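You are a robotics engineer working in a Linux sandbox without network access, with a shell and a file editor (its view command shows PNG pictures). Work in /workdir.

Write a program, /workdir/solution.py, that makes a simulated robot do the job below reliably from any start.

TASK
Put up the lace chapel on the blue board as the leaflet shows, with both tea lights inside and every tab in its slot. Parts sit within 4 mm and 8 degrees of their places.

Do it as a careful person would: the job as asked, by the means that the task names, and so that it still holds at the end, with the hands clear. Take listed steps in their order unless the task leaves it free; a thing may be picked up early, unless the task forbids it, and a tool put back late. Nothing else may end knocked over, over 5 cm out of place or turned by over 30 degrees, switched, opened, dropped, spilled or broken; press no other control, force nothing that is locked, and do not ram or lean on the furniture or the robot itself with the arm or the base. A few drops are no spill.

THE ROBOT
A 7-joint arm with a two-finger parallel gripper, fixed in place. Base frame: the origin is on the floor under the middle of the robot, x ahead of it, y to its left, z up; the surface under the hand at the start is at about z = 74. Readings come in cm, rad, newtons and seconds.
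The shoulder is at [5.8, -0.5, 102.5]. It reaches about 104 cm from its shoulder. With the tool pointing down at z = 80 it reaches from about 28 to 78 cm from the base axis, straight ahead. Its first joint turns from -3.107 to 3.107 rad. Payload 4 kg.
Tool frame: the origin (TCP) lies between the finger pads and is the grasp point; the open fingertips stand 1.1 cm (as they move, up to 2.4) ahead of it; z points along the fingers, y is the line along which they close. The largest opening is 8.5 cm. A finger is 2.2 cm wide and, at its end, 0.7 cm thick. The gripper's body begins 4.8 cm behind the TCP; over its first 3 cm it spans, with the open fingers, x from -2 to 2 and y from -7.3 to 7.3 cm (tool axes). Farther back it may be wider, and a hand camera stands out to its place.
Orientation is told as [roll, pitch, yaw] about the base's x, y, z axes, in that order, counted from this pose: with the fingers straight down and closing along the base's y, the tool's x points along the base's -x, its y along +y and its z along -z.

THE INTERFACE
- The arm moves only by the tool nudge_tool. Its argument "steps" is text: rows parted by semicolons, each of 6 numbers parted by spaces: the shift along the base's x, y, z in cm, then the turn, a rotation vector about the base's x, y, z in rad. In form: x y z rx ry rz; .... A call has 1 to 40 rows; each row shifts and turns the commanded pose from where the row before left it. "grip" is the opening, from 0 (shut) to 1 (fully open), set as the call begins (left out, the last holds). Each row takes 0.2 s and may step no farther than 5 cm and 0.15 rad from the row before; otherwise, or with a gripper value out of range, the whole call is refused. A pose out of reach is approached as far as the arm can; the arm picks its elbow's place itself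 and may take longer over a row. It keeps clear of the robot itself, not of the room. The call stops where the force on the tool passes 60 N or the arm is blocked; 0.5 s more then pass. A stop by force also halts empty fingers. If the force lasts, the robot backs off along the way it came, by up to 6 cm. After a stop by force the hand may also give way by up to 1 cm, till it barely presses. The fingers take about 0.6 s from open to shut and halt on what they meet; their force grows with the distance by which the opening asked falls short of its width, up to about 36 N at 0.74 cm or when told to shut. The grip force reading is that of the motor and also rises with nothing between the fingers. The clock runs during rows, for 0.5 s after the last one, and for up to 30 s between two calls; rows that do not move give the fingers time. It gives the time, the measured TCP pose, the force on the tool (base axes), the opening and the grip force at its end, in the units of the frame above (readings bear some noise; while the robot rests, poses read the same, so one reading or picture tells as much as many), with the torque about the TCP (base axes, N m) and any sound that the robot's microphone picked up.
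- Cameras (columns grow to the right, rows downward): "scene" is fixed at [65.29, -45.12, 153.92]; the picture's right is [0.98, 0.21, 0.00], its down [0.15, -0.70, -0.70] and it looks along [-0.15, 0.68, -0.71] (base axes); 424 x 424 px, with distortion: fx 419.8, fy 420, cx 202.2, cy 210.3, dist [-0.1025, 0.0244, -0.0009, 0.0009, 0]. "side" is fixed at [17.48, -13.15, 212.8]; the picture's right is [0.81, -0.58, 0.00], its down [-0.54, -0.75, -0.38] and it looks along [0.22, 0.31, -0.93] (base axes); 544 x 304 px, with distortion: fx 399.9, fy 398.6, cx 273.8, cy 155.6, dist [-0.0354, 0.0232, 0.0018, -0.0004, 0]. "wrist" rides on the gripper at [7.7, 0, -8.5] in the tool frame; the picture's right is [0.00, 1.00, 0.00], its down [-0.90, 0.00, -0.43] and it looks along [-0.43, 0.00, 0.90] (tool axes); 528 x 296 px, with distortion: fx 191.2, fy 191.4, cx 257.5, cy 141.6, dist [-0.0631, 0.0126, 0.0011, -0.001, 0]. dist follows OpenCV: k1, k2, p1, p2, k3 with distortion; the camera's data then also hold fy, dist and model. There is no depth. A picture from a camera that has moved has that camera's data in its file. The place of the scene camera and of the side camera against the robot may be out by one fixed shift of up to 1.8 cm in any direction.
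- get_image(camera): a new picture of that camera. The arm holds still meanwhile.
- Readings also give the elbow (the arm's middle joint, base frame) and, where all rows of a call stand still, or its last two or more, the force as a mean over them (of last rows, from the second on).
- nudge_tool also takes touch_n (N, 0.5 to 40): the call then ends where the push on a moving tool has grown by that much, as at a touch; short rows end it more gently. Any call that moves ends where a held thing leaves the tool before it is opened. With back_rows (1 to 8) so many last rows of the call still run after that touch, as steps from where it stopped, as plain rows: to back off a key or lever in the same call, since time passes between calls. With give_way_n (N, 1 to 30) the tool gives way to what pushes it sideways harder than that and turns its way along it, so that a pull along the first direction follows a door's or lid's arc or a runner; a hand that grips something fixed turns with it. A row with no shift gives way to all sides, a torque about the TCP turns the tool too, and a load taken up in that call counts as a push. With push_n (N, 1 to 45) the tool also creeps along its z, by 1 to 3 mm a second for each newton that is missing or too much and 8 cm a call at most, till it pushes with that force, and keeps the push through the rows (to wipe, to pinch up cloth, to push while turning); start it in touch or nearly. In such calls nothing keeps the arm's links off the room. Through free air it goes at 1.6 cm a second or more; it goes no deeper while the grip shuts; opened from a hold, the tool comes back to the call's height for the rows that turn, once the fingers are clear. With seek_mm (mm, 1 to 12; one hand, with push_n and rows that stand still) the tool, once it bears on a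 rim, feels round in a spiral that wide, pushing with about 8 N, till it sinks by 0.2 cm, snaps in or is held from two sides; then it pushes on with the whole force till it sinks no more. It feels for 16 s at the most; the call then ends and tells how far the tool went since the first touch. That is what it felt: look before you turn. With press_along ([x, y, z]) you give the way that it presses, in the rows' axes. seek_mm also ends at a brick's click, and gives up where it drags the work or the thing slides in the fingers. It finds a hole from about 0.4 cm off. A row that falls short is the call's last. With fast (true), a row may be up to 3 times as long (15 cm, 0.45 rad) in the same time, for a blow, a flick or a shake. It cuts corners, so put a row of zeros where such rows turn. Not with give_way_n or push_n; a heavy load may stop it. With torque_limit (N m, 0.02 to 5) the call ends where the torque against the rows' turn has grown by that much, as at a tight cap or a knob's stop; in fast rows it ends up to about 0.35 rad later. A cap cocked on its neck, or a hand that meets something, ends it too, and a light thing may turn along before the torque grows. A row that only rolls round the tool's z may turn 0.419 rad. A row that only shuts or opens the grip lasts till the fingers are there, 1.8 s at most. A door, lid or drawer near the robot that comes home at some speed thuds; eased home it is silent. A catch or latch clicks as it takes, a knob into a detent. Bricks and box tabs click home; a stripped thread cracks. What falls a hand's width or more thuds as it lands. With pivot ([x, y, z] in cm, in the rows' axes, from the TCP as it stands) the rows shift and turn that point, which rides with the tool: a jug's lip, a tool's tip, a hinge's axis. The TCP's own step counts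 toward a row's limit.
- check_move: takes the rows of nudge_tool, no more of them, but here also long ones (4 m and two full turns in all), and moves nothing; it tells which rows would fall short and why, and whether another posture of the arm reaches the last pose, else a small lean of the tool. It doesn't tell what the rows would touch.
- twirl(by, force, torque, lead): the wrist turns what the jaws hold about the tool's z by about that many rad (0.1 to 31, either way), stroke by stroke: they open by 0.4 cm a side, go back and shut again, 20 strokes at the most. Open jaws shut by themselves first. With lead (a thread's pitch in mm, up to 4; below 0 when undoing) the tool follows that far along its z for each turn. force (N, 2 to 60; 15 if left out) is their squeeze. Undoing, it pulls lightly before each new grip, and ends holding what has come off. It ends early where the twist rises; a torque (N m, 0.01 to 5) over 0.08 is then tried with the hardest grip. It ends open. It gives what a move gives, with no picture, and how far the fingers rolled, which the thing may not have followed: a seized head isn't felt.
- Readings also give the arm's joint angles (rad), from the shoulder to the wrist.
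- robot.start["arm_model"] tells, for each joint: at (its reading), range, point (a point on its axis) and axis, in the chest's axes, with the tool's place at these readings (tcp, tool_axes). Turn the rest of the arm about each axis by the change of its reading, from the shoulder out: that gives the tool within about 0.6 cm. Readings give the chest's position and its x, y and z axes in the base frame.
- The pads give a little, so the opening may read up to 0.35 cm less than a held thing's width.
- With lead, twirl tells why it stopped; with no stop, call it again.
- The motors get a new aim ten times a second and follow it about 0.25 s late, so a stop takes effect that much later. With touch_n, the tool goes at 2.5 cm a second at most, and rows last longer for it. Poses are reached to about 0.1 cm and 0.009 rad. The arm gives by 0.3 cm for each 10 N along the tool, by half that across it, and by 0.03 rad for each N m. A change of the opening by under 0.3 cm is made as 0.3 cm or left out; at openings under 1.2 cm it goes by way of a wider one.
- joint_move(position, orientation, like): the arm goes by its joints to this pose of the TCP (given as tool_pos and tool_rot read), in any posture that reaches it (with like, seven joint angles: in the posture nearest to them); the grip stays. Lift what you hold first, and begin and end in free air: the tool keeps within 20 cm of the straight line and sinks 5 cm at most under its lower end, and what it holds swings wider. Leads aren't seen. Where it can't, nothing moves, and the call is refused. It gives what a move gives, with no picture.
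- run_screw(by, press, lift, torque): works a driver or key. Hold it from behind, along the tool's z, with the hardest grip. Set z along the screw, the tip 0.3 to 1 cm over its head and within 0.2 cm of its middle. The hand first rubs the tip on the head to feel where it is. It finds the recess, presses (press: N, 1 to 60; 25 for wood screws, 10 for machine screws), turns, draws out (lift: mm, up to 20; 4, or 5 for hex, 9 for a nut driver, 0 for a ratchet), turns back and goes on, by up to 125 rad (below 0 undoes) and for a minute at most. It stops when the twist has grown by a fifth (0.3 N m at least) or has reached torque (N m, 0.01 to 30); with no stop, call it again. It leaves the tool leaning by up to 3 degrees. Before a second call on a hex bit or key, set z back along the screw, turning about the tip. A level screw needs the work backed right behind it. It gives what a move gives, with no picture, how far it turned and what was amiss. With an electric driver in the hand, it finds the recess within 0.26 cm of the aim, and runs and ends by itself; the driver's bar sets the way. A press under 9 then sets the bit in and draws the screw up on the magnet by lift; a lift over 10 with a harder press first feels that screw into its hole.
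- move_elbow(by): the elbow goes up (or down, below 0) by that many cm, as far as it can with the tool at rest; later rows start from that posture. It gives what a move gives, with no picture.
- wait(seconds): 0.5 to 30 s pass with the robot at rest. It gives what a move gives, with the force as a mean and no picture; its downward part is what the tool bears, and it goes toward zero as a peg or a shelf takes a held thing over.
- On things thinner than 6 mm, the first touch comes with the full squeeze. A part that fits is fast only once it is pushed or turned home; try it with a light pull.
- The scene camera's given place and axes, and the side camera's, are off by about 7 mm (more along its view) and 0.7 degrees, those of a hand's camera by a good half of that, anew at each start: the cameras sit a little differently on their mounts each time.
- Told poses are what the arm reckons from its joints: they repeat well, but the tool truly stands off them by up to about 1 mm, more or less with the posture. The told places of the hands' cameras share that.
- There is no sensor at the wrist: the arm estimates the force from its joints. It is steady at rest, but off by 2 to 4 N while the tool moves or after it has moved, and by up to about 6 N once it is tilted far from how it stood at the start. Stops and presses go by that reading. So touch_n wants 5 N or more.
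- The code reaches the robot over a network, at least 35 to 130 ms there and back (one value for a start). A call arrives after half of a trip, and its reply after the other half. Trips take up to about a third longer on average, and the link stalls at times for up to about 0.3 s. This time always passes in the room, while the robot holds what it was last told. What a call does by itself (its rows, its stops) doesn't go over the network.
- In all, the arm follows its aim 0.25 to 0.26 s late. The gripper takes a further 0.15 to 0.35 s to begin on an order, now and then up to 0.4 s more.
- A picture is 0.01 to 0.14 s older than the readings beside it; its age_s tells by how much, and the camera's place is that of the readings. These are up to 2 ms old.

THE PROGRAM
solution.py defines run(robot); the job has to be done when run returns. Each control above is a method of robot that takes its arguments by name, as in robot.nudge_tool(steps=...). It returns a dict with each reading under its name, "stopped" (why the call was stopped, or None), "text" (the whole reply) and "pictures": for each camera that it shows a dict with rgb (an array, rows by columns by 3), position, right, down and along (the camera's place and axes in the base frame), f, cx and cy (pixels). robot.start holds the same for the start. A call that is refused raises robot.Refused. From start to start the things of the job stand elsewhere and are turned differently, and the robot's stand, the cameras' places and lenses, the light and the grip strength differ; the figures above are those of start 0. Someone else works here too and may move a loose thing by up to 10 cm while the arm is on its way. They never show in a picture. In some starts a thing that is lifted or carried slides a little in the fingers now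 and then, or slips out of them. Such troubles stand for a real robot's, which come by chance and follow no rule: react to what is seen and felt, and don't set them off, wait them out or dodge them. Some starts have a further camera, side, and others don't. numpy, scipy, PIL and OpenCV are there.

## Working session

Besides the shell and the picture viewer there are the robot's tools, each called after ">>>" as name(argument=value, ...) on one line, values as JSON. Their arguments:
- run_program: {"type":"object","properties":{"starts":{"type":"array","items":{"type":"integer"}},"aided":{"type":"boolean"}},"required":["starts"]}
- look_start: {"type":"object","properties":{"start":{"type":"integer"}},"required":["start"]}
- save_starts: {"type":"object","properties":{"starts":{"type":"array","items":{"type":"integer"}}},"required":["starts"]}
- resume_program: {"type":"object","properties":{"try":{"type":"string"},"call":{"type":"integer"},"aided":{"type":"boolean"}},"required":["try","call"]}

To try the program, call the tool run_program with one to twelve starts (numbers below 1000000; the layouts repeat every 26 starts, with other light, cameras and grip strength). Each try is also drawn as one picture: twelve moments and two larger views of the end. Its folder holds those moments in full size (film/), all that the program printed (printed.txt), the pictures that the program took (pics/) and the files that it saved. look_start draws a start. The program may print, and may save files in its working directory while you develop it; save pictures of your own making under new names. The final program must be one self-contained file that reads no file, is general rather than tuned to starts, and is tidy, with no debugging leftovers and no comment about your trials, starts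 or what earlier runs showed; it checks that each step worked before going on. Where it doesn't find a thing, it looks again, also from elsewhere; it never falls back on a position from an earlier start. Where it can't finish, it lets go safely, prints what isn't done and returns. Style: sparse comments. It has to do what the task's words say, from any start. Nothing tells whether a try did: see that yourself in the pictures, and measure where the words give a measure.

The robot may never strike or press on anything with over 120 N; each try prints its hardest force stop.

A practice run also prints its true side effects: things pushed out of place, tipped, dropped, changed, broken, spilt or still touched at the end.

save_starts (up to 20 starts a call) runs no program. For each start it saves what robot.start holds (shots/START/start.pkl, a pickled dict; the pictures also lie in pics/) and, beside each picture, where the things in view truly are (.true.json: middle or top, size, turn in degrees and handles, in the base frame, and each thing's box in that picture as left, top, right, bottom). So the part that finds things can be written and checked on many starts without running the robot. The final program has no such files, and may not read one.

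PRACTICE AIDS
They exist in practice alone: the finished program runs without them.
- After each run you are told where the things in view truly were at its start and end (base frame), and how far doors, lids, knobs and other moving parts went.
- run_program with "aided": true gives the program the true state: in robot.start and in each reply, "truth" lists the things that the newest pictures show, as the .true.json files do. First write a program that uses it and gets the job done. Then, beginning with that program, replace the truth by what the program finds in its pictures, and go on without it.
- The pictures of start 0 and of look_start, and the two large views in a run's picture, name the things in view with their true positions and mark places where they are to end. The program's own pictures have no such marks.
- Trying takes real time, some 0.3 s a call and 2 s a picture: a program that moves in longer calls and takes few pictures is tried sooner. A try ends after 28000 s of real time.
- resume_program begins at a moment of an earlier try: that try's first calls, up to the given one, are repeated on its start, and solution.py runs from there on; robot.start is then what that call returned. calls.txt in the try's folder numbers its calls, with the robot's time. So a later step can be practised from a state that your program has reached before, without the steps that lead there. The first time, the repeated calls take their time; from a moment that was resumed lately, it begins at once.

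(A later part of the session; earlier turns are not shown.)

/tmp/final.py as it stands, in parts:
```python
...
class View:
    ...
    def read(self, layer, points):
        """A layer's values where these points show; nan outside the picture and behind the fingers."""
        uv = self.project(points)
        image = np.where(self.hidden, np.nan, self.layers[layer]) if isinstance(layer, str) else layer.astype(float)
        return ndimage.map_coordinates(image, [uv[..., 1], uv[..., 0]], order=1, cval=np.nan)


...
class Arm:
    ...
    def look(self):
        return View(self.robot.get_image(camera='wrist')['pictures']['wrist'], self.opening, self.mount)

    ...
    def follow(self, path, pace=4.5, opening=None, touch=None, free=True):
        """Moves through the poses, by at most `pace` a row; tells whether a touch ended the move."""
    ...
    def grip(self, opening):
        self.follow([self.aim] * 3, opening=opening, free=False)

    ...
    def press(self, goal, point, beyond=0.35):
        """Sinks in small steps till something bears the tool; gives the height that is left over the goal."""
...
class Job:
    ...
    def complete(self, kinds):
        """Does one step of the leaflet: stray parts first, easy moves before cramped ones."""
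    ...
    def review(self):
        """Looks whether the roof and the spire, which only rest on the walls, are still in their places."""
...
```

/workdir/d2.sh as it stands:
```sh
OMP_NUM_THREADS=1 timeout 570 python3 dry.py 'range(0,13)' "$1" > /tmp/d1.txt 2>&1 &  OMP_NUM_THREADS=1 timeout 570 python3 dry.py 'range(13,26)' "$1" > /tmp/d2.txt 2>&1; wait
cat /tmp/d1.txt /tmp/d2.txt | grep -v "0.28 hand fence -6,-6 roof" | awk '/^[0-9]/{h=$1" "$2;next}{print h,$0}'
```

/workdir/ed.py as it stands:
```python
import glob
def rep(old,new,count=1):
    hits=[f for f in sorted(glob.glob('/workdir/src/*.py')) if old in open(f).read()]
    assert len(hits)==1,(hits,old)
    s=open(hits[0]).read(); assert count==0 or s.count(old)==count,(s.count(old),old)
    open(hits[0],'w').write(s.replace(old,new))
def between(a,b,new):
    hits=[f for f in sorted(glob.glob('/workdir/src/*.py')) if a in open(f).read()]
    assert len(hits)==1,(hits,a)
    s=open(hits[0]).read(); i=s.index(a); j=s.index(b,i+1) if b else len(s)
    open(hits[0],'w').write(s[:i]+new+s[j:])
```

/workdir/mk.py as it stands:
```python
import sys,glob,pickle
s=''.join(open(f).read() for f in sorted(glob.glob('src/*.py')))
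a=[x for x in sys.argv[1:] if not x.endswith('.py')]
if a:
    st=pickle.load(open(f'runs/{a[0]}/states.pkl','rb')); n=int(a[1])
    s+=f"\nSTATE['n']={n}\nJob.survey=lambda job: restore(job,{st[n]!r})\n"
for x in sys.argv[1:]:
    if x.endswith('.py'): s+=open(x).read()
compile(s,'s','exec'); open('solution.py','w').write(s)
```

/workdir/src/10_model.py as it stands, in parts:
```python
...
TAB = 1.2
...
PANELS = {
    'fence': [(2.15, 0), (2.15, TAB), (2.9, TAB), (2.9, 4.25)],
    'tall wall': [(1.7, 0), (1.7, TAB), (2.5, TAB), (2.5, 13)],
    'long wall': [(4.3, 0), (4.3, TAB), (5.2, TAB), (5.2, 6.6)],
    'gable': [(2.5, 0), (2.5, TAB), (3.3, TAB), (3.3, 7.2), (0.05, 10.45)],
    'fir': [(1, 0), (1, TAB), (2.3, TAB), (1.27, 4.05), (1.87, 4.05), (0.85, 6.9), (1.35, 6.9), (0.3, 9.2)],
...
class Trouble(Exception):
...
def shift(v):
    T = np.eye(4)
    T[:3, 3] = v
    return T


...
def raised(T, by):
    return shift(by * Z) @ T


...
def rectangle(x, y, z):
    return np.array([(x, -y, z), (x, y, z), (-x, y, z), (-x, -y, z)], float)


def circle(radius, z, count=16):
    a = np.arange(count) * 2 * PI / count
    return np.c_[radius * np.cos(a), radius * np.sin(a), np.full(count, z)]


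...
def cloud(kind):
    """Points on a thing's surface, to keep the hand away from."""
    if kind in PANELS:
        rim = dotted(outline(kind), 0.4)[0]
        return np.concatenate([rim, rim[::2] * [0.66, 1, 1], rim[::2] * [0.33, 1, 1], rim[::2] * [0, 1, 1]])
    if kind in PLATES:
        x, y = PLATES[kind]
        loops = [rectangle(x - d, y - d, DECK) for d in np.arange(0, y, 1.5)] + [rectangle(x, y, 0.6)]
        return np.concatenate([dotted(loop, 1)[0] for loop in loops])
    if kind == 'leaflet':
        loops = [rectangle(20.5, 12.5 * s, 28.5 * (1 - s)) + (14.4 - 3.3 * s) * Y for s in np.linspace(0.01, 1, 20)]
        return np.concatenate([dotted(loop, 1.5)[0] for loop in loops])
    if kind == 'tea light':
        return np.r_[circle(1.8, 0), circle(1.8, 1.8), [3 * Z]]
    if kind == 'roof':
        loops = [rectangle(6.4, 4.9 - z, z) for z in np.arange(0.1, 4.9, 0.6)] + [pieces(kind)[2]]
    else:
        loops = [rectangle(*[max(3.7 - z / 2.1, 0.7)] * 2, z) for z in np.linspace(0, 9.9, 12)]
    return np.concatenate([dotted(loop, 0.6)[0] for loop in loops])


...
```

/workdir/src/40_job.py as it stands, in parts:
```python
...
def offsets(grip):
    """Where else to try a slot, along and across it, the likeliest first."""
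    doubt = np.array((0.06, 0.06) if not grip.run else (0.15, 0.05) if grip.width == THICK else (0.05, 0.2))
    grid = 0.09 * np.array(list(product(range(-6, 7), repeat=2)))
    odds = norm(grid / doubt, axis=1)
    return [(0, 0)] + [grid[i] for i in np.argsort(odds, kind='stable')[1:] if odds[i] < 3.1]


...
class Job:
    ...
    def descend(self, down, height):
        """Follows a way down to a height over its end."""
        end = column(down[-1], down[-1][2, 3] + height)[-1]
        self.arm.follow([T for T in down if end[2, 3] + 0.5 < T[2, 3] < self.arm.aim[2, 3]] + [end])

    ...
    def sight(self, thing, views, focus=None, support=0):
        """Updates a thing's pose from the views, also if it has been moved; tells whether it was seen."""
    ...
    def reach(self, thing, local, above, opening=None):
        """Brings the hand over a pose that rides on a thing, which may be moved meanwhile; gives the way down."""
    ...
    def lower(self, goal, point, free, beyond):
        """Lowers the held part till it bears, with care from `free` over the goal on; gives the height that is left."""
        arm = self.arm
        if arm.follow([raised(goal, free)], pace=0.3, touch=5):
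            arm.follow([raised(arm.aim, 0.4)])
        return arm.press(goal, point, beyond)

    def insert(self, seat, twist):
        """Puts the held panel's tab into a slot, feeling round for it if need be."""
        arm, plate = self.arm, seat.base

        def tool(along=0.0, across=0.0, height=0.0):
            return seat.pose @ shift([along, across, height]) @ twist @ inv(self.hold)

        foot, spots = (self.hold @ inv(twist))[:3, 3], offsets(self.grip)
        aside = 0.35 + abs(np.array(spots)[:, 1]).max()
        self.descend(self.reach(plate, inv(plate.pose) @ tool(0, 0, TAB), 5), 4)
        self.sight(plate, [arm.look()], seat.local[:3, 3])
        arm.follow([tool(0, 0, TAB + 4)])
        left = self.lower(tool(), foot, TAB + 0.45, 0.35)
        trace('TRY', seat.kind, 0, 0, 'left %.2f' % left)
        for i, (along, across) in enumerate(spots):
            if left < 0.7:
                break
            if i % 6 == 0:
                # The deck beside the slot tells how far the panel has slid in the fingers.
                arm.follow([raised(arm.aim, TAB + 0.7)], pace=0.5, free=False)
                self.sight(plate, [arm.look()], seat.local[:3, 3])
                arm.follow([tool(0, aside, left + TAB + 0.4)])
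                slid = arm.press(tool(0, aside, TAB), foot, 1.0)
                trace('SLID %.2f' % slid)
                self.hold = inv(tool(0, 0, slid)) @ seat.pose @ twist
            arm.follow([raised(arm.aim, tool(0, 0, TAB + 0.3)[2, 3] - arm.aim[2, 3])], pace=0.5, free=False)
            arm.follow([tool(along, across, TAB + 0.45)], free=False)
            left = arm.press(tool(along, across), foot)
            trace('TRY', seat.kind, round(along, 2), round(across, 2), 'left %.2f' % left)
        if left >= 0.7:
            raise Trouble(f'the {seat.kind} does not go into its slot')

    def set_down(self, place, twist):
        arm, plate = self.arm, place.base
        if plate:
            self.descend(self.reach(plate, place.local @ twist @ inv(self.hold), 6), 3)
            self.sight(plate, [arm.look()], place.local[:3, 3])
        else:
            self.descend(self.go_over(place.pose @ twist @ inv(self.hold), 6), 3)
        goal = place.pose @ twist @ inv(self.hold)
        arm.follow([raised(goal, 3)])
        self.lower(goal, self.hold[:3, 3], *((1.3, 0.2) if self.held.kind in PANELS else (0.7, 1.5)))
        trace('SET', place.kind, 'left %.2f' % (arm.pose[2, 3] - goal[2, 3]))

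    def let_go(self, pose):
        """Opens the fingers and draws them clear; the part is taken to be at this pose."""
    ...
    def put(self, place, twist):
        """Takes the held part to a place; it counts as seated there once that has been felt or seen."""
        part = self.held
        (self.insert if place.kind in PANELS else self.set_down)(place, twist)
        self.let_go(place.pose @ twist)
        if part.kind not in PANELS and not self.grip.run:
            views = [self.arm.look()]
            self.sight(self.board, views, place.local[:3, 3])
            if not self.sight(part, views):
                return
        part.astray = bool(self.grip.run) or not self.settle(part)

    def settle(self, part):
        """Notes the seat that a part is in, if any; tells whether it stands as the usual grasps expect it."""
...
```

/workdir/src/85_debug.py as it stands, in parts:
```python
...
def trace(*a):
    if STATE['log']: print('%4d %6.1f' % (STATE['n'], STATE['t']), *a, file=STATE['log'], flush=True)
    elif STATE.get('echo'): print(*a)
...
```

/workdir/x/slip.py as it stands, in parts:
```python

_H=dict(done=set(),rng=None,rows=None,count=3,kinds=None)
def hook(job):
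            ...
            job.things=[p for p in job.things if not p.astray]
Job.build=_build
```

View /workdir/v/a.png

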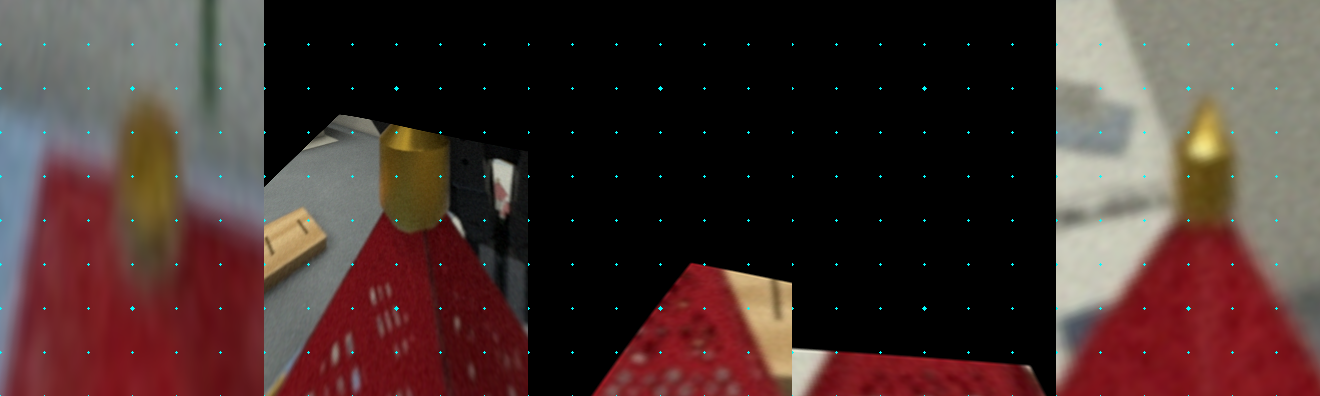

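```bash
cd /workdir; cat > /tmp/e.py <<'EOF'
import sys; sys.path.insert(0,'/workdir')
from ed import *
rep('''        loops = [rectangle(*[max(3.7 - z / 2.1, 0.7)] * 2, z) for z in np.linspace(0, 9.9, 12)]
''','''        loops = [rectangle(3.7 - z / 2.1, 3.7 - z / 2.1, z) for z in np.arange(8) * 0.9]
        loops += [circle(radius, z, 4) for radius, z in ((0.8, 7.1), (0.8, 7.9), (0.8, 8.7), (0.1, 9.9))]
''')
between('''    def insert(self, seat, twist):''','''    def set_down(''','''    def insert(self, seat, twist):
        """Puts the held panel's tab into a slot, feeling round for it if need be; tells whether it surely went home."""
        arm, plate = self.arm, seat.base

        def tool(along=0.0, across=0.0, height=0.0):
            return seat.pose @ shift([along, across, height]) @ twist @ inv(self.hold)

        foot, spots, felt = (self.hold @ inv(twist))[:3, 3], offsets(self.grip), []
        aside, slid = 0.35 + abs(np.array(spots)[:, 1]).max(), 0
        self.descend(self.reach(plate, inv(plate.pose) @ tool(0, 0, TAB), 5), 4)
        self.sight(plate, [arm.look()], seat.local[:3, 3])
        arm.follow([tool(0, 0, TAB + 4)])
        left = self.lower(tool(), foot, TAB + 0.45, 0.35)
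        trace('TRY', seat.kind, 0, 0, 'left %.2f' % left)
        while left > 0.7:
            if not spots:
                raise Trouble(f'the {seat.kind} does not go into its slot')
            if len(felt) % 6 == 0:
                # The deck beside the slot tells how far the panel has slid in the fingers.
                arm.follow([raised(arm.aim, TAB + 0.7)], pace=0.5, free=False)
                self.sight(plate, [arm.look()], seat.local[:3, 3])
                arm.follow([tool(0, aside, left + TAB + 0.4)])
                excess = arm.press(tool(0, aside, TAB), foot, 1.0)
                trace('SLID %.2f' % excess)
                self.hold, slid = inv(tool(0, 0, excess)) @ seat.pose @ twist, slid + excess
            along, across = spots.pop(0)
            arm.follow([raised(arm.aim, tool(0, 0, TAB + 0.3)[2, 3] - arm.aim[2, 3])], pace=0.5, free=False)
            arm.follow([tool(along, across, TAB + 0.45)], free=False)
            left = arm.press(tool(along, across), foot)
            felt.append((left, across))
            trace('TRY', seat.kind, round(along, 2), round(across, 2), 'left %.2f' % left)
            if len(felt) == 5 and slid > 0.2:
                # A panel that slides may also turn, which takes its tab along the slot.
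                spots = [(side * far, min(felt)[1]) for far in np.arange(0.2, 0.9, 0.12) for side in (1, -1)] + spots
        return left < 0.25 or not felt

''')
rep('''        (self.insert if place.kind in PANELS else self.set_down)(place, twist)
        self.let_go(place.pose @ twist)
        if part.kind not in PANELS and not self.grip.run:
            views = [self.arm.look()]
            self.sight(self.board, views, place.local[:3, 3])
            if not self.sight(part, views):
                return
        part.astray = bool(self.grip.run) or not self.settle(part)
''','''        sure = (self.insert if place.kind in PANELS else self.set_down)(place, twist)
        self.let_go(place.pose @ twist)
        if self.grip.run:
            return
        if part.kind not in PANELS:
            views = [self.arm.look()]
            self.sight(self.board, views, place.local[:3, 3])
            sure = self.sight(part, views)
        part.astray = not (sure and self.settle(part))
''')
EOF
python3 /tmp/e.py; sh d2.sh '[0,1,2]'
```

```text
0 0      0.2 hand fir -13,4 spire board press<lower 84.1
2 0      0 cost 17 fir -13,4 0 0
2 0      0.2 hand fir -13,4 spire board let_go<put 83.0
11 1      -0.66 hand fir -13,4 spire board let_go<put 84.3
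11 1      0 cost 18 tall wall -7,6 0 0
11 1      0 cost 77 fir -13,4 0 0
11 1      0.32 held tall wall -4,3 tall wall board descend<insert 97.4
25 0      -0.28 hand fir -13,4 spire board let_go<put 84.4
25 0      0 cost 51 fir -13,4 0 0
25 0      0.2 hand fir -13,4 tall wall board let_go<put 84.4
14 1      0 cost 17 fir -13,4 0 0
14 1      0.2 hand fir -13,4 spire board let_go<put 83.0
18 1      0 cost 12 tall wall -7,6 0 0
19 1      0 cost 18 fence -12,-6 0 0
19 1      0.2 hand fence -12,-6 spire board let_go<put 79.4
16 2      -0.82 strain gable -2,3 None None seize<pick 85.3
16 2      0 cost 45 gable -2,3 0 0
17 2      0 cost 27 tea light -7,3 0 0
17 2      0.06 strain tea light -7,3 None None seize<pick 79.6
18 2      -0.74 strain tall wall -7,0 None None seize<pick 88.1
18 2      0 cost 47 tall wall -7,0 0 0
24 2      0.28 hand tea light 4,3 fir wide r go_over<reach 80.6
25 2      -0.28 hand fir -13,4 spire board let_go<put 84.4
25 2      0 cost 51 fir -13,4 0 0
25 2      0.2 hand fir -13,4 tall wall board let_go<put 84.4
25 2      0.31 held tall wall -10,3 tall wall board descend<insert 98.0
```

```bash
cd /workdir; rm -rf runs/032_*/pics; sed -i "s/count=3,kinds=None/count=3,kinds=('fir','fence','roof','spire','gable')/" x/slip.py; python3 - <<'EOF'
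s=open('/workdir/x/slip.py').read()
s=s.replace("Job.build=_build","    job.review(); job.complete(())\nJob.build=_build")
open('/workdir/x/slip.py','w').write(s)
EOF
tail -9 x/slip.py; python3 fin.py /tmp/final.py; python3 mk.py x/slip.py
```

```text
Spy.nudge_tool=_nudge
def _build(job):
    for kinds in STEPS:
        try: job.complete(kinds)
        except Trouble as t:
            trace('GAVE UP',t); print('GAVE UP',t)
            job.things=[p for p in job.things if not p.astray]
    job.review(); job.complete(())
Job.build=_build
unused score in search
unused score in search
1808 lines
```

>>> run_program(starts=[338,366,389,303,357,347,330,300,323,353,344,333], aided=true)

```text
start 338: the program ran to its end; ended at 1086 s after 720 calls; force stops 0; side effects: none; picture: runs/033_start338/film.png
truly, at the start (base frame, cm): blue slotted board middle [55.3, 22.1, 75.1], turned -136.0 degrees; lace fence middle [28.5, 31.1, 76.8], turned -41.0 degrees; lace fence middle [31.0, 34.0, 76.8], turned -41.0 degrees; lace fence middle [33.4, 36.9, 76.8], turned -41.0 degrees; lace fence middle [35.9, 39.7, 76.8], turned -41.0 degrees; tall lace wall middle [38.5, 42.7, 81.1], turned -41.0 degrees; tall lace wall middle [41.0, 45.5, 81.1], turned -41.0 degrees; tall lace wall middle [43.5, 48.4, 81.1], turned -41.0 degrees; tall lace wall middle [46.0, 51.3, 81.1], turned -41.0 degrees; lace fir middle [69.6, -2.6, 79.2], turned -20.0 degrees; lace fir middle [70.9, 1.0, 79.2], turned -20.0 degrees; lace fir middle [72.2, 4.5, 79.2], turned -20.0 degrees; long lace wall middle [73.5, 8.1, 77.9], turned -20.0 degrees; long lace wall middle [74.7, 11.7, 77.9], turned -20.0 degrees; lace gable middle [76.0, 15.3, 79.9], turned -20.0 degrees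; lace gable middle [77.3, 18.9, 79.9], turned -20.0 degrees
truly, at the end (base frame, cm): blue slotted board middle [55.3, 22.2, 75.1], turned -136.0 degrees; lace fence middle [55.0, 30.5, 76.8], turned 44.0 degrees; lace fence middle [59.7, 35.0, 76.8], turned -136.0 degrees; lace fence middle [42.4, 18.3, 76.8], turned -136.0 degrees; lace fence middle [47.0, 22.8, 76.8], turned -136.0 degrees; tall lace wall middle [60.2, 23.1, 81.1], turned 134.0 degrees; tall lace wall middle [60.2, 26.8, 81.1], turned -136.0 degrees; tall lace wall middle [64.1, 26.8, 81.1], turned 134.0 degrees; tall lace wall middle [64.0, 22.9, 81.1], turned -136.0 degrees; lace fir middle [68.1, 28.2, 79.2], turned 44.0 degrees; lace fir middle [45.4, 13.3, 79.2], turned 44.0 degrees; lace fir middle [49.5, 9.0, 79.2], turned 44.0 degrees; long lace wall middle [56.9, 14.8, 77.9], turned 44.0 degrees; long lace wall middle [51.9, 20.0, 77.9], turned 44.0 degrees; lace gable middle [50.5, 13.6, 79.9], turned -46.0 degrees; lace gable middle [58.4, 21.3, 79.9], turned -46.0 degrees
The chapel is up.

start 366: the program ran to its end; ended at 3211 s after 1815 calls; force stops 0; side effects: none; picture: runs/033_start366/film.png
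truly, at the start (base frame, cm): blue slotted board middle [61.3, 10.5, 75.1], turned -123.0 degrees; lace fence middle [30.3, 21.8, 76.8], turned -45.0 degrees; lace fence middle [33.0, 24.5, 76.8], turned -45.0 degrees; lace fence middle [35.7, 27.2, 76.8], turned -45.0 degrees; lace fence middle [38.4, 29.9, 76.8], turned -45.0 degrees; tall lace wall middle [41.2, 32.7, 81.1], turned -45.0 degrees; tall lace wall middle [43.9, 35.4, 81.1], turned -45.0 degrees; tall lace wall middle [46.5, 38.1, 81.1], turned -45.0 degrees; tall lace wall middle [49.2, 40.7, 81.1], turned -45.0 degrees; lace fir middle [65.6, -16.3, 79.2], turned -50.0 degrees; lace fir middle [68.5, -13.8, 79.2], turned -50.0 degrees; lace fir middle [71.4, -11.4, 79.2], turned -50.0 degrees; long lace wall middle [74.3, -8.9, 77.9], turned -50.0 degrees; long lace wall middle [77.2, -6.5, 77.9], turned -50.0 degrees; lace gable middle [80.1, -4.0, 79.9], turned -50.0 degrees; lace gable middle [83.0, -1.6, 79.9], turned -50.0 degrees
truly, at the end (base frame, cm): blue slotted board middle [61.3, 10.1, 75.1], turned -122.0 degrees; lace fence middle [59.0, 18.1, 76.8], turned -122.0 degrees; lace fence middle [53.0, 8.7, 76.8], turned 58.0 degrees; lace fence middle [49.6, 3.2, 76.8], turned 58.0 degrees; lace fence middle [62.4, 23.5, 76.8], turned 58.0 degrees; tall lace wall middle [65.7, 12.0, 81.1], turned -32.0 degrees; tall lace wall middle [64.9, 15.8, 81.1], turned 58.0 degrees; tall lace wall middle [68.9, 16.9, 81.1], turned -32.0 degrees; tall lace wall middle [69.6, 12.8, 81.1], turned 58.0 degrees; lace fir middle [72.2, 19.0, 79.2], turned 58.0 degrees; lace fir middle [53.7, -1.0, 79.2], turned 58.0 degrees; lace fir middle [58.7, -4.2, 79.2], turned 58.0 degrees; long lace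 wall middle [58.5, 7.2, 77.9], turned 58.0 degrees; long lace wall middle [64.6, 3.4, 77.9], turned 58.0 degrees; lace gable middle [64.5, 10.0, 79.9], turned -32.0 degrees; lace gable middle [58.6, 0.7, 79.9], turned 148.0 degrees
GAVE UP the hand cannot get the roof to its place
Not in place: 1 x spire, 1 x roof

start 389: the program ran to its end; ended at 9855 s after 4853 calls; force stops 0; side effects: none; picture: runs/033_start389/film.png
truly, at the start (base frame, cm): blue slotted board middle [60.0, 23.2, 75.1], turned -125.0 degrees; lace fence middle [35.1, 29.7, 76.8], turned -45.0 degrees; lace fence middle [37.8, 32.4, 76.8], turned -45.0 degrees; lace fence middle [40.5, 35.0, 76.8], turned -45.0 degrees; lace fence middle [43.2, 37.7, 76.8], turned -45.0 degrees; tall lace wall middle [46.0, 40.5, 81.1], turned -45.0 degrees; tall lace wall middle [48.7, 43.2, 81.1], turned -45.0 degrees; tall lace wall middle [51.4, 45.8, 81.1], turned -45.0 degrees; tall lace wall middle [54.1, 48.5, 81.1], turned -45.0 degrees; lace fir middle [67.2, -6.2, 79.2], turned -44.0 degrees; lace fir middle [69.8, -3.4, 79.2], turned -44.0 degrees; lace fir middle [72.5, -0.7, 79.2], turned -44.0 degrees; long lace wall middle [75.1, 2.0, 77.9], turned -44.0 degrees; long lace wall middle [77.7, 4.8, 77.9], turned -44.0 degrees; lace gable middle [80.4, 7.5, 79.9], turned -44.0 degrees; lace gable middle [83.0, 10.3, 79.9], turned -44.0 degrees
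truly, at the end (base frame, cm): blue slotted board middle [60.0, 23.2, 75.1], turned -125.0 degrees; lace fence middle [54.0, 15.8, 76.1], turned 153.0 degrees; lace fence middle [37.7, 32.4, 76.8], turned -45.0 degrees; lace fence middle [40.4, 35.1, 76.8], turned -45.0 degrees; lace fence middle [43.1, 37.7, 76.8], turned -45.0 degrees; tall lace wall middle [45.9, 40.4, 81.1], turned -45.0 degrees; tall lace wall middle [48.6, 43.1, 81.1], turned -45.0 degrees; tall lace wall middle [51.3, 45.7, 81.1], turned -45.0 degrees; tall lace wall middle [51.4, 14.5, 75.9], turned 10.0 degrees; lace fir middle [73.0, -10.8, 75.5], turned -148.0 degrees; lace fir middle [69.5, -3.8, 79.2], turned -44.0 degrees; lace fir middle [72.1, -1.0, 79.2], turned -44.0 degrees; long lace wall middle [74.8, 1.7, 77.9], turned -44.0 degrees; long lace wall middle [77.4, 4.4, 77.9], turned -44.0 degrees; lace gable middle [80.1, 7.1, 79.9], turned -44.0 degrees; lace gable middle [82.3, 10.0, 80.5], turned -45.0 degrees
GAVE UP the fingers did not get the tea light
GAVE UP the gable is not to be found
GAVE UP the board is not to be seen
GAVE UP the hand cannot get the roof to its place
GAVE UP the fingers did not get the fence
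GAVE UP the fingers did not get the fir
Not in place: 1 x tea light, 2 x long wall, 2 x gable, 4 x tall wall, 1 x spire, 1 x roof, 4 x fence, 3 x fir

start 303: the program ran to its end; ended at 1313 s after 891 calls; force stops 0; side effects: none; picture: runs/033_start303/film.png
truly, at the start (base frame, cm): blue slotted board middle [52.6, 32.6, 75.1], turned -45.0 degrees; lace fence middle [25.2, 36.6, 76.8], turned -42.0 degrees; lace fence middle [27.7, 39.4, 76.8], turned -42.0 degrees; lace fence middle [30.3, 42.3, 76.8], turned -42.0 degrees; lace fence middle [32.8, 45.1, 76.8], turned -42.0 degrees; tall lace wall middle [35.4, 48.0, 81.1], turned -42.0 degrees; tall lace wall middle [37.9, 50.9, 81.1], turned -42.0 degrees; tall lace wall middle [40.4, 53.7, 81.1], turned -42.0 degrees; tall lace wall middle [43.0, 56.6, 81.1], turned -42.0 degrees; lace fir middle [65.9, 1.7, 79.2], turned -37.0 degrees; lace fir middle [68.2, 4.7, 79.2], turned -37.0 degrees; lace fir middle [70.5, 7.8, 79.2], turned -37.0 degrees; long lace wall middle [72.8, 10.8, 77.9], turned -37.0 degrees; long lace wall middle [75.1, 13.8, 77.9], turned -37.0 degrees; lace gable middle [77.3, 16.9, 79.9], turned -37.0 degrees; lace gable middle [79.6, 19.9, 79.9], turned -37.0 degrees
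truly, at the end (base frame, cm): blue slotted board middle [52.6, 32.7, 75.1], turned -45.0 degrees; lace fence middle [44.3, 32.3, 76.8], turned 135.0 degrees; lace fence middle [39.8, 36.8, 76.8], turned -45.0 degrees; lace fence middle [52.2, 24.3, 76.8], turned 135.0 degrees; lace fence middle [56.7, 19.8, 76.8], turned -45.0 degrees; tall lace wall middle [47.9, 37.7, 81.2], turned 135.0 degrees; tall lace wall middle [51.7, 37.6, 81.1], turned -135.0 degrees; tall lace wall middle [47.8, 41.4, 81.1], turned -135.0 degrees; tall lace wall middle [51.6, 41.4, 81.2], turned 135.0 degrees; lace fir middle [46.4, 45.4, 79.2], turned 135.0 degrees; lace fir middle [61.8, 22.8, 79.2], turned -45.0 degrees; lace fir middle [66.0, 27.0, 79.2], turned -45.0 degrees; long lace wall middle [54.8, 29.4, 77.9], turned -45.0 degrees; long lace wall middle [59.9, 34.4, 77.9], turned -45.0 degrees; lace gable middle [61.3, 28.0, 79.9], turned 45.0 degrees; lace gable middle [53.5, 35.8, 79.9], turned 45.0 degrees
The chapel is up.

start 357: the program ran to its end; ended at 1688 s after 1091 calls; force stops 0; side effects: none; picture: runs/033_start357/film.png
truly, at the start (base frame, cm): blue slotted board middle [59.0, 30.8, 75.1], turned -23.0 degrees; lace fence middle [27.3, 32.5, 76.8], turned -44.0 degrees; lace fence middle [29.9, 35.2, 76.8], turned -44.0 degrees; lace fence middle [32.5, 38.0, 76.8], turned -44.0 degrees; lace fence middle [35.2, 40.7, 76.8], turned -44.0 degrees; tall lace wall middle [37.9, 43.6, 81.1], turned -44.0 degrees; tall lace wall middle [40.5, 46.3, 81.1], turned -44.0 degrees; tall lace wall middle [43.2, 49.0, 81.1], turned -44.0 degrees; tall lace wall middle [45.8, 51.8, 81.1], turned -44.0 degrees; lace fir middle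 [64.7, -1.0, 79.2], turned -49.0 degrees; lace fir middle [67.6, 1.5, 79.2], turned -49.0 degrees; lace fir middle [70.5, 4.0, 79.2], turned -49.0 degrees; long lace wall middle [73.4, 6.5, 77.9], turned -49.0 degrees; long lace wall middle [76.3, 9.0, 77.9], turned -49.0 degrees; lace gable middle [79.1, 11.4, 79.9], turned -49.0 degrees; lace gable middle [82.0, 13.9, 79.9], turned -49.0 degrees
truly, at the end (base frame, cm): blue slotted board middle [59.0, 30.9, 75.1], turned -23.0 degrees; lace fence middle [67.5, 20.4, 76.8], turned -23.0 degrees; lace fence middle [51.4, 27.4, 76.8], turned 157.0 degrees; lace fence middle [45.5, 29.9, 76.8], turned 157.0 degrees; lace fence middle [61.7, 23.0, 76.8], turned 157.0 degrees; tall lace wall middle [56.2, 35.0, 81.1], turned -113.0 degrees; tall lace wall middle [52.7, 33.6, 81.1], turned 157.0 degrees; tall lace wall middle [51.4, 37.1, 81.1], turned -113.0 degrees; tall lace wall middle [54.9, 38.6, 81.1], turned 157.0 degrees; lace fir middle [48.4, 40.3, 79.2], turned 157.0 degrees; lace fir middle [71.0, 25.1, 79.2], turned -23.0 degrees; lace fir middle [73.5, 30.6, 79.2], turned -23.0 degrees; long lace wall middle [62.2, 28.6, 77.9], turned -23.0 degrees; long lace wall middle [65.0, 35.2, 77.9], turned -23.0 degrees; lace gable middle [68.7, 29.7, 79.9], turned 67.0 degrees; lace gable middle [58.6, 34.1, 79.9], turned 67.0 degrees
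The chapel is up.

start 347: the program ran to its end; ended at 1288 s after 833 calls; force stops 0; side effects: none; picture: runs/033_start347/film.png
truly, at the start (base frame, cm): blue slotted board middle [43.4, -23.8, 75.1], turned 176.0 degrees; lace fence middle [38.0, -6.7, 76.8], turned -83.0 degrees; lace fence middle [41.8, -6.2, 76.8], turned -83.0 degrees; lace fence middle [45.6, -5.8, 76.8], turned -83.0 degrees; lace fence middle [49.3, -5.3, 76.8], turned -83.0 degrees; tall lace wall middle [53.2, -4.9, 81.1], turned -83.0 degrees; tall lace wall middle [57.0, -4.4, 81.1], turned -83.0 degrees; tall lace wall middle [60.8, -4.0, 81.1], turned -83.0 degrees; tall lace wall middle [64.6, -3.5, 81.1], turned -83.0 degrees; lace fir middle [33.8, -51.5, 79.2], turned -102.0 degrees; lace fir middle [37.5, -52.2, 79.2], turned -102.0 degrees; lace fir middle [41.2, -53.0, 79.2], turned -102.0 degrees; long lace wall middle [45.0, -53.8, 77.9], turned -102.0 degrees; long lace wall middle [48.7, -54.6, 77.9], turned -102.0 degrees; lace gable middle [52.4, -55.3, 79.9], turned -102.0 degrees; lace gable middle [56.1, -56.1, 79.9], turned -102.0 degrees
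truly, at the end (base frame, cm): blue slotted board middle [43.4, -23.7, 75.1], turned 176.0 degrees; lace fence middle [49.4, -17.9, 76.8], turned 176.0 degrees; lace fence middle [31.9, -16.6, 76.8], turned -4.0 degrees; lace fence middle [38.2, -17.1, 76.8], turned -4.0 degrees; lace fence middle [55.8, -18.4, 76.8], turned -4.0 degrees; tall lace wall middle [47.2, -26.7, 81.1], turned -94.0 degrees; tall lace wall middle [52.6, -27.2, 81.1], turned -94.0 degrees; tall lace wall middle [49.7, -29.7, 81.1], turned -4.0 degrees; tall lace wall middle [50.1, -24.3, 81.1], turned -4.0 degrees; lace fir middle [30.1, -22.2, 79.2], turned -4.0 degrees; lace fir middle [56.4, -29.1, 79.2], turned -4.0 degrees; lace fir middle [29.7, -28.2, 79.2], turned -4.0 degrees; long lace wall middle [39.0, -29.8, 77.9], turned -4.0 degrees; long lace wall middle [39.6, -22.6, 77.9], turned -4.0 degrees; lace gable middle [44.8, -26.6, 79.9], turned 86.0 degrees; lace gable middle [33.8, -25.8, 79.9], turned 86.0 degrees
The chapel is up.

start 330: the program ran to its end; ended at 1993 s after 1276 calls; force stops 0; side effects: none; picture: runs/033_start330/film.png
truly, at the start (base frame, cm): blue slotted board middle [52.7, 30.1, 75.1], turned -40.0 degrees; lace fence middle [28.8, 39.0, 76.8], turned -44.0 degrees; lace fence middle [31.4, 41.7, 76.8], turned -44.0 degrees; lace fence middle [34.1, 44.4, 76.8], turned -44.0 degrees; lace fence middle [36.7, 47.1, 76.8], turned -44.0 degrees; tall lace wall middle [39.5, 49.9, 81.1], turned -44.0 degrees; tall lace wall middle [42.1, 52.7, 81.1], turned -44.0 degrees; tall lace wall middle [44.8, 55.4, 81.1], turned -44.0 degrees; tall lace wall middle [47.4, 58.1, 81.1], turned -44.0 degrees; lace fir middle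 [70.1, 3.8, 79.2], turned -37.0 degrees; lace fir middle [72.4, 6.8, 79.2], turned -37.0 degrees; lace fir middle [74.6, 9.9, 79.2], turned -37.0 degrees; long lace wall middle [76.9, 12.9, 77.9], turned -37.0 degrees; long lace wall middle [79.2, 16.0, 77.9], turned -37.0 degrees; lace gable middle [81.5, 19.0, 79.9], turned -37.0 degrees; lace gable middle [83.8, 22.1, 79.9], turned -37.0 degrees
truly, at the end (base frame, cm): blue slotted board middle [52.7, 30.2, 75.1], turned -40.0 degrees; lace fence middle [44.4, 29.1, 76.8], turned 140.0 degrees; lace fence middle [53.0, 21.9, 76.8], turned -40.0 degrees; lace fence middle [39.5, 33.2, 76.8], turned -40.0 degrees; lace fence middle [57.9, 17.7, 76.8], turned 140.0 degrees; tall lace wall middle [51.3, 35.1, 81.1], turned -130.0 degrees; tall lace wall middle [47.3, 38.5, 81.1], turned -130.0 degrees; tall lace wall middle [51.0, 38.8, 81.1], turned 140.0 degrees; tall lace wall middle [47.5, 34.7, 81.1], turned -40.0 degrees; lace fir middle [45.3, 42.3, 79.2], turned 140.0 degrees; lace fir middle [66.5, 25.8, 79.2], turned -40.0 degrees; lace fir middle [62.6, 21.3, 79.2], turned -40.0 degrees; long lace wall middle [59.7, 32.7, 77.9], turned -40.0 degrees; long lace wall middle [55.1, 27.1, 77.9], turned -40.0 degrees; lace gable middle [53.3, 33.4, 79.9], turned 50.0 degrees; lace gable middle [61.7, 26.4, 79.9], turned 50.0 degrees
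The chapel is up.

start 300: the program ran to its end; ended at 1341 s after 831 calls; force stops 0; side effects: none; picture: runs/033_start300/film.png
truly, at the start (base frame, cm): blue slotted board middle [47.7, -35.3, 75.1], turned 5.0 degrees; lace fence middle [32.9, -6.8, 76.8], turned -116.0 degrees; lace fence middle [36.3, -8.5, 76.8], turned -116.0 degrees; lace fence middle [39.7, -10.1, 76.8], turned -116.0 degrees; lace fence middle [43.2, -11.7, 76.8], turned -116.0 degrees; tall lace wall middle [46.7, -13.4, 81.1], turned -116.0 degrees; tall lace wall middle [50.1, -15.1, 81.1], turned -116.0 degrees; tall lace wall middle [53.6, -16.7, 81.1], turned -116.0 degrees; tall lace wall middle [57.0, -18.4, 81.1], turned -116.0 degrees; lace fir middle [37.5, -53.8, 79.2], turned -96.0 degrees; lace fir middle [41.3, -54.2, 79.2], turned -96.0 degrees; lace fir middle [45.0, -54.6, 79.2], turned -96.0 degrees; long lace wall middle [48.8, -55.0, 77.9], turned -96.0 degrees; long lace wall middle [52.6, -55.4, 77.9], turned -96.0 degrees; lace gable middle [56.4, -55.8, 79.9], turned -96.0 degrees; lace gable middle [60.2, -56.2, 79.9], turned -96.0 degrees
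truly, at the end (base frame, cm): blue slotted board middle [47.6, -35.2, 75.1], turned 5.0 degrees; lace fence middle [42.6, -41.9, 76.8], turned 5.0 degrees; lace fence middle [53.7, -40.9, 76.8], turned -175.0 degrees; lace fence middle [36.2, -42.5, 76.8], turned -175.0 degrees; lace fence middle [60.1, -40.3, 76.8], turned -175.0 degrees; tall lace wall middle [43.2, -32.9, 81.1], turned 95.0 degrees; tall lace wall middle [40.8, -35.7, 81.1], turned -175.0 degrees; tall lace wall middle [38.0, -33.2, 81.1], turned 95.0 degrees; tall lace wall middle [40.4, -30.4, 81.1], turned -175.0 degrees; lace fir middle [33.9, -31.9, 79.2], turned -175.0 degrees; lace fir middle [60.5, -28.6, 79.2], turned 5.0 degrees; lace fir middle [61.0, -34.5, 79.2], turned 5.0 degrees; long lace wall middle [51.5, -35.7, 77.9], turned 5.0 degrees; long lace wall middle [50.9, -28.5, 77.9], turned 5.0 degrees; lace gable middle [56.7, -31.6, 79.9], turned -85.0 degrees; lace gable middle [45.8, -32.5, 79.9], turned 95.0 degrees
The chapel is up.

start 323: the program ran to its end; ended at 2806 s after 1432 calls; force stops 0; side effects: none; picture: runs/033_start323/film.png
truly, at the start (base frame, cm): blue slotted board middle [63.2, 21.0, 75.1], turned 52.0 degrees; lace fence middle [37.4, 27.6, 76.8], turned -53.0 degrees; lace fence middle [40.4, 29.9, 76.8], turned -53.0 degrees; lace fence middle [43.5, 32.1, 76.8], turned -53.0 degrees; lace fence middle [46.5, 34.4, 76.8], turned -53.0 degrees; tall lace wall middle [49.7, 36.8, 81.1], turned -53.0 degrees; tall lace wall middle [52.7, 39.0, 81.1], turned -53.0 degrees; tall lace wall middle [55.8, 41.3, 81.1], turned -53.0 degrees; tall lace wall middle [58.8, 43.6, 81.1], turned -53.0 degrees; lace fir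 middle [66.1, -3.1, 79.2], turned -47.0 degrees; lace fir middle [68.9, -0.5, 79.2], turned -47.0 degrees; lace fir middle [71.7, 2.1, 79.2], turned -47.0 degrees; long lace wall middle [74.5, 4.7, 77.9], turned -47.0 degrees; long lace wall middle [77.3, 7.3, 77.9], turned -47.0 degrees; lace gable middle [80.1, 9.8, 79.9], turned -47.0 degrees; lace gable middle [82.8, 12.4, 79.9], turned -47.0 degrees
truly, at the end (base frame, cm): blue slotted board middle [63.2, 21.0, 75.1], turned 52.0 degrees; lace fence middle [64.6, 12.8, 76.8], turned -128.0 degrees; lace fence middle [71.5, 21.6, 76.8], turned -128.0 degrees; lace fence middle [60.7, 7.7, 76.8], turned -128.0 degrees; lace fence middle [75.4, 26.7, 76.8], turned -128.0 degrees; tall lace wall middle [58.4, 19.5, 81.1], turned 142.0 degrees; tall lace wall middle [58.9, 15.7, 81.1], turned -128.0 degrees; tall lace wall middle [55.1, 15.2, 81.1], turned 143.0 degrees; tall lace wall middle [54.6, 18.9, 81.1], turned -128.0 degrees; lace fir middle [51.4, 13.1, 79.2], turned -128.0 degrees; lace fir middle [67.0, 35.0, 79.2], turned 53.0 degrees; lace fir middle [71.8, 31.4, 79.2], turned 52.0 degrees; long lace wall middle [74.4, 4.6, 77.9], turned -47.0 degrees; long lace wall middle [77.2, 7.2, 77.9], turned -47.0 degrees; lace gable middle [66.6, 30.2, 79.9], turned -38.0 degrees; lace gable middle [59.9, 21.4, 79.9], turned 142.0 degrees
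GAVE UP the hand cannot get the long wall to its place
Not in place: 2 x long wall

start 353: the program ran to its end; ended at 1205 s after 771 calls; force stops 0; side effects: none; picture: runs/033_start353/film.png
truly, at the start (base frame, cm): blue slotted board middle [48.5, -22.6, 75.1], turned -14.0 degrees; lace fence middle [34.4, 1.0, 76.8], turned -94.0 degrees; lace fence middle [38.2, 0.7, 76.8], turned -94.0 degrees; lace fence middle [42.0, 0.4, 76.8], turned -94.0 degrees; lace fence middle [45.8, 0.1, 76.8], turned -94.0 degrees; tall lace wall middle [49.7, -0.2, 81.1], turned -94.0 degrees; tall lace wall middle [53.5, -0.4, 81.1], turned -94.0 degrees; tall lace wall middle [57.3, -0.7, 81.1], turned -94.0 degrees; tall lace wall middle [61.1, -1.0, 81.1], turned -94.0 degrees; lace fir middle [33.3, -42.4, 79.2], turned -94.0 degrees; lace fir middle [37.1, -42.7, 79.2], turned -94.0 degrees; lace fir middle [40.9, -42.9, 79.2], turned -94.0 degrees; long lace wall middle [44.6, -43.2, 77.9], turned -94.0 degrees; long lace wall middle [48.4, -43.4, 77.9], turned -94.0 degrees; lace gable middle [52.2, -43.7, 79.9], turned -94.0 degrees; lace gable middle [56.0, -43.9, 79.9], turned -94.0 degrees
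truly, at the end (base frame, cm): blue slotted board middle [48.3, -22.8, 75.1], turned -14.0 degrees; lace fence middle [41.4, -27.5, 76.8], turned -14.0 degrees; lace fence middle [52.2, -30.2, 76.8], turned 166.0 degrees; lace fence middle [58.4, -31.7, 76.8], turned 166.0 degrees; lace fence middle [35.2, -25.9, 76.8], turned 166.0 degrees; tall lace wall middle [39.7, -17.8, 81.1], turned 76.0 degrees; tall lace wall middle [41.7, -21.1, 81.1], turned 166.0 degrees; tall lace wall middle [43.0, -15.9, 81.1], turned 166.0 degrees; lace fir middle [62.6, -20.7, 79.2], turned -14.0 degrees; lace fir middle [61.1, -26.5, 79.2], turned -14.0 degrees; lace fir middle [36.4, -15.2, 79.2], turned 166.0 degrees; long lace wall middle [51.8, -24.5, 77.9], turned -14.0 degrees; long lace wall middle [53.6, -17.5, 77.9], turned -14.0 degrees; lace gable middle [58.1, -22.4, 79.9], turned -104.0 degrees; lace gable middle [47.4, -19.7, 79.9], turned -104.0 degrees; lace roof middle [52.6, -21.0, 83.8], turned -14.0 degrees
The chapel is up.

start 344: the program ran to its end; ended at 2950 s after 1460 calls; force stops 0; side effects: none; picture: runs/033_start344/film.png
truly, at the start (base frame, cm): blue slotted board middle [45.5, 25.8, 75.1], turned 134.0 degrees; lace fence middle [22.3, 36.8, 76.8], turned -45.0 degrees; lace fence middle [25.0, 39.5, 76.8], turned -45.0 degrees; lace fence middle [27.7, 42.2, 76.8], turned -45.0 degrees; lace fence middle [30.4, 44.9, 76.8], turned -45.0 degrees; tall lace wall middle [33.1, 47.7, 81.1], turned -45.0 degrees; tall lace wall middle [35.8, 50.3, 81.1], turned -45.0 degrees; tall lace wall middle [38.5, 53.0, 81.1], turned -45.0 degrees; tall lace wall middle [41.2, 55.7, 81.1], turned -45.0 degrees; lace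 fir middle [61.7, 4.4, 79.2], turned -38.0 degrees; lace fir middle [64.0, 7.4, 79.2], turned -38.0 degrees; lace fir middle [66.4, 10.4, 79.2], turned -38.0 degrees; long lace wall middle [68.7, 13.4, 77.9], turned -38.0 degrees; long lace wall middle [71.0, 16.4, 77.9], turned -38.0 degrees; lace gable middle [73.4, 19.4, 79.9], turned -38.0 degrees; lace gable middle [75.7, 22.4, 79.9], turned -38.0 degrees
truly, at the end (base frame, cm): blue slotted board middle [45.2, 25.4, 75.1], turned 135.0 degrees; lace fence middle [53.6, 25.8, 76.8], turned -45.0 degrees; lace fence middle [58.0, 21.4, 76.8], turned 135.0 degrees; lace fence middle [45.6, 33.8, 76.8], turned 135.0 degrees; lace fence middle [41.1, 38.3, 76.8], turned -45.0 degrees; tall lace wall middle [46.1, 20.7, 81.1], turned -135.0 degrees; tall lace wall middle [50.0, 16.7, 81.1], turned -135.0 degrees; tall lace wall middle [49.9, 20.5, 81.1], turned 135.0 degrees; tall lace wall middle [45.9, 16.5, 81.1], turned 135.0 degrees; lace fir middle [31.8, 31.1, 79.2], turned 135.0 degrees; lace fir middle [36.1, 35.3, 79.2], turned 135.0 degrees; lace fir middle [51.5, 12.8, 79.2], turned -45.0 degrees; long lace wall middle [37.9, 23.7, 77.9], turned -45.0 degrees; long lace wall middle [43.0, 28.7, 77.9], turned -45.0 degrees; lace gable middle [36.6, 30.1, 79.9], turned 45.0 degrees; lace gable middle [44.4, 22.4, 79.9], turned 45.0 degrees
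GAVE UP the hand cannot get the spire to its place
Not in place: 1 x spire

start 333: the program ran to its end; ended at 1548 s after 886 calls; force stops 0; side effects: none; picture: runs/033_start333/film.png
truly, at the start (base frame, cm): blue slotted board middle [55.2, 20.6, 75.1], turned -120.0 degrees; lace fence middle [27.0, 32.7, 76.8], turned -53.0 degrees; lace fence middle [30.1, 35.0, 76.8], turned -53.0 degrees; lace fence middle [33.1, 37.3, 76.8], turned -53.0 degrees; lace fence middle [36.1, 39.6, 76.8], turned -53.0 degrees; tall lace wall middle [39.3, 42.0, 81.1], turned -53.0 degrees; tall lace wall middle [42.3, 44.3, 81.1], turned -53.0 degrees; tall lace wall middle [45.3, 46.6, 81.1], turned -53.0 degrees; tall lace wall middle [48.3, 48.9, 81.1], turned -53.0 degrees; lace fir middle [61.0, -10.0, 79.2], turned -35.0 degrees; lace fir middle [63.2, -6.9, 79.2], turned -35.0 degrees; lace fir middle [65.3, -3.7, 79.2], turned -35.0 degrees; long lace wall middle [67.5, -0.6, 77.9], turned -35.0 degrees; long lace wall middle [69.7, 2.5, 77.9], turned -35.0 degrees; lace gable middle [71.8, 5.6, 79.9], turned -35.0 degrees; lace gable middle [74.0, 8.8, 79.9], turned -35.0 degrees
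truly, at the end (base frame, cm): blue slotted board middle [55.0, 20.7, 75.1], turned -121.0 degrees; lace fence middle [55.8, 34.2, 76.8], turned -121.0 degrees; lace fence middle [52.6, 28.6, 76.8], turned 59.0 degrees; lace fence middle [46.8, 19.0, 76.8], turned -121.0 degrees; lace fence middle [43.6, 13.5, 76.8], turned -121.0 degrees; tall lace wall middle [58.5, 26.4, 81.1], turned -121.0 degrees; tall lace wall middle [62.3, 27.4, 81.1], turned 149.0 degrees; tall lace wall middle [63.2, 23.7, 81.1], turned -121.0 degrees; tall lace wall middle [59.5, 22.8, 81.1], turned 149.0 degrees; lace fir middle [52.9, 6.3, 79.2], turned 59.0 degrees; lace fir middle [47.7, 9.4, 79.2], turned 59.0 degrees; lace fir middle [65.7, 29.8, 79.2], turned 59.0 degrees; long lace wall middle [58.5, 14.0, 77.9], turned 59.0 degrees; long lace wall middle [52.3, 17.7, 77.9], turned 59.0 degrees; lace gable middle [52.6, 11.2, 79.9], turned -31.0 degrees; lace gable middle [58.2, 20.6, 79.9], turned -31.0 degrees
The chapel is up.
```

```bash
cd /workdir && ls && ls runs | tail -14 && wc -l src/*.py && python3 fin.py && ls -la solution.py
```

```text
T5.pkl
ba.py
bm.py
body.py
cc.py
cs.py
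d2.sh
dd.py
dev.py
dry.py
e1.py
e2.py
e3.py
e4.py
e5.py
ed.py
ev.py
fin.py
found.pkl
keep
lg.py
lib.py
mem.py
mk.py
mo.py
mont.py
nd.py
o1.txt
o2.txt
oor.py
pg.py
pics
pr.py
prof.py
pv.py
rs.py
runs
shots
sl.py
sm.py
solution.py
sq.py
src
src_bak1
src_bak2
src_bak3
src_bak4
src_bak5
ss.py
start0
sur.py
sv.py
sy.py
t1.py
t10.py
t11.py
t12.py
t13.py
t14.py
t2.py
t3.py
t4.py
t5.py
t6.py
t7.py
t8.py
t9.py
tr.py
v
wb.py
wb2.py
x
xlib.py
032_start389
032_start392
033_start300
033_start303
033_start323
033_start330
033_start333
033_start338
033_start344
033_start347
033_start353
033_start357
033_start366
033_start389
  378 src/10_model.py
  297 src/20_vision.py
  224 src/25_fallen.py
   79 src/30_arm.py
  862 src/40_job.py
   37 src/85_debug.py
   18 src/90_wrap.py
 1895 total
unused score in search
unused score in search
1808 lines
-rw-r--r-- 1 agent agent 93255 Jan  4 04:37 solution.py
```

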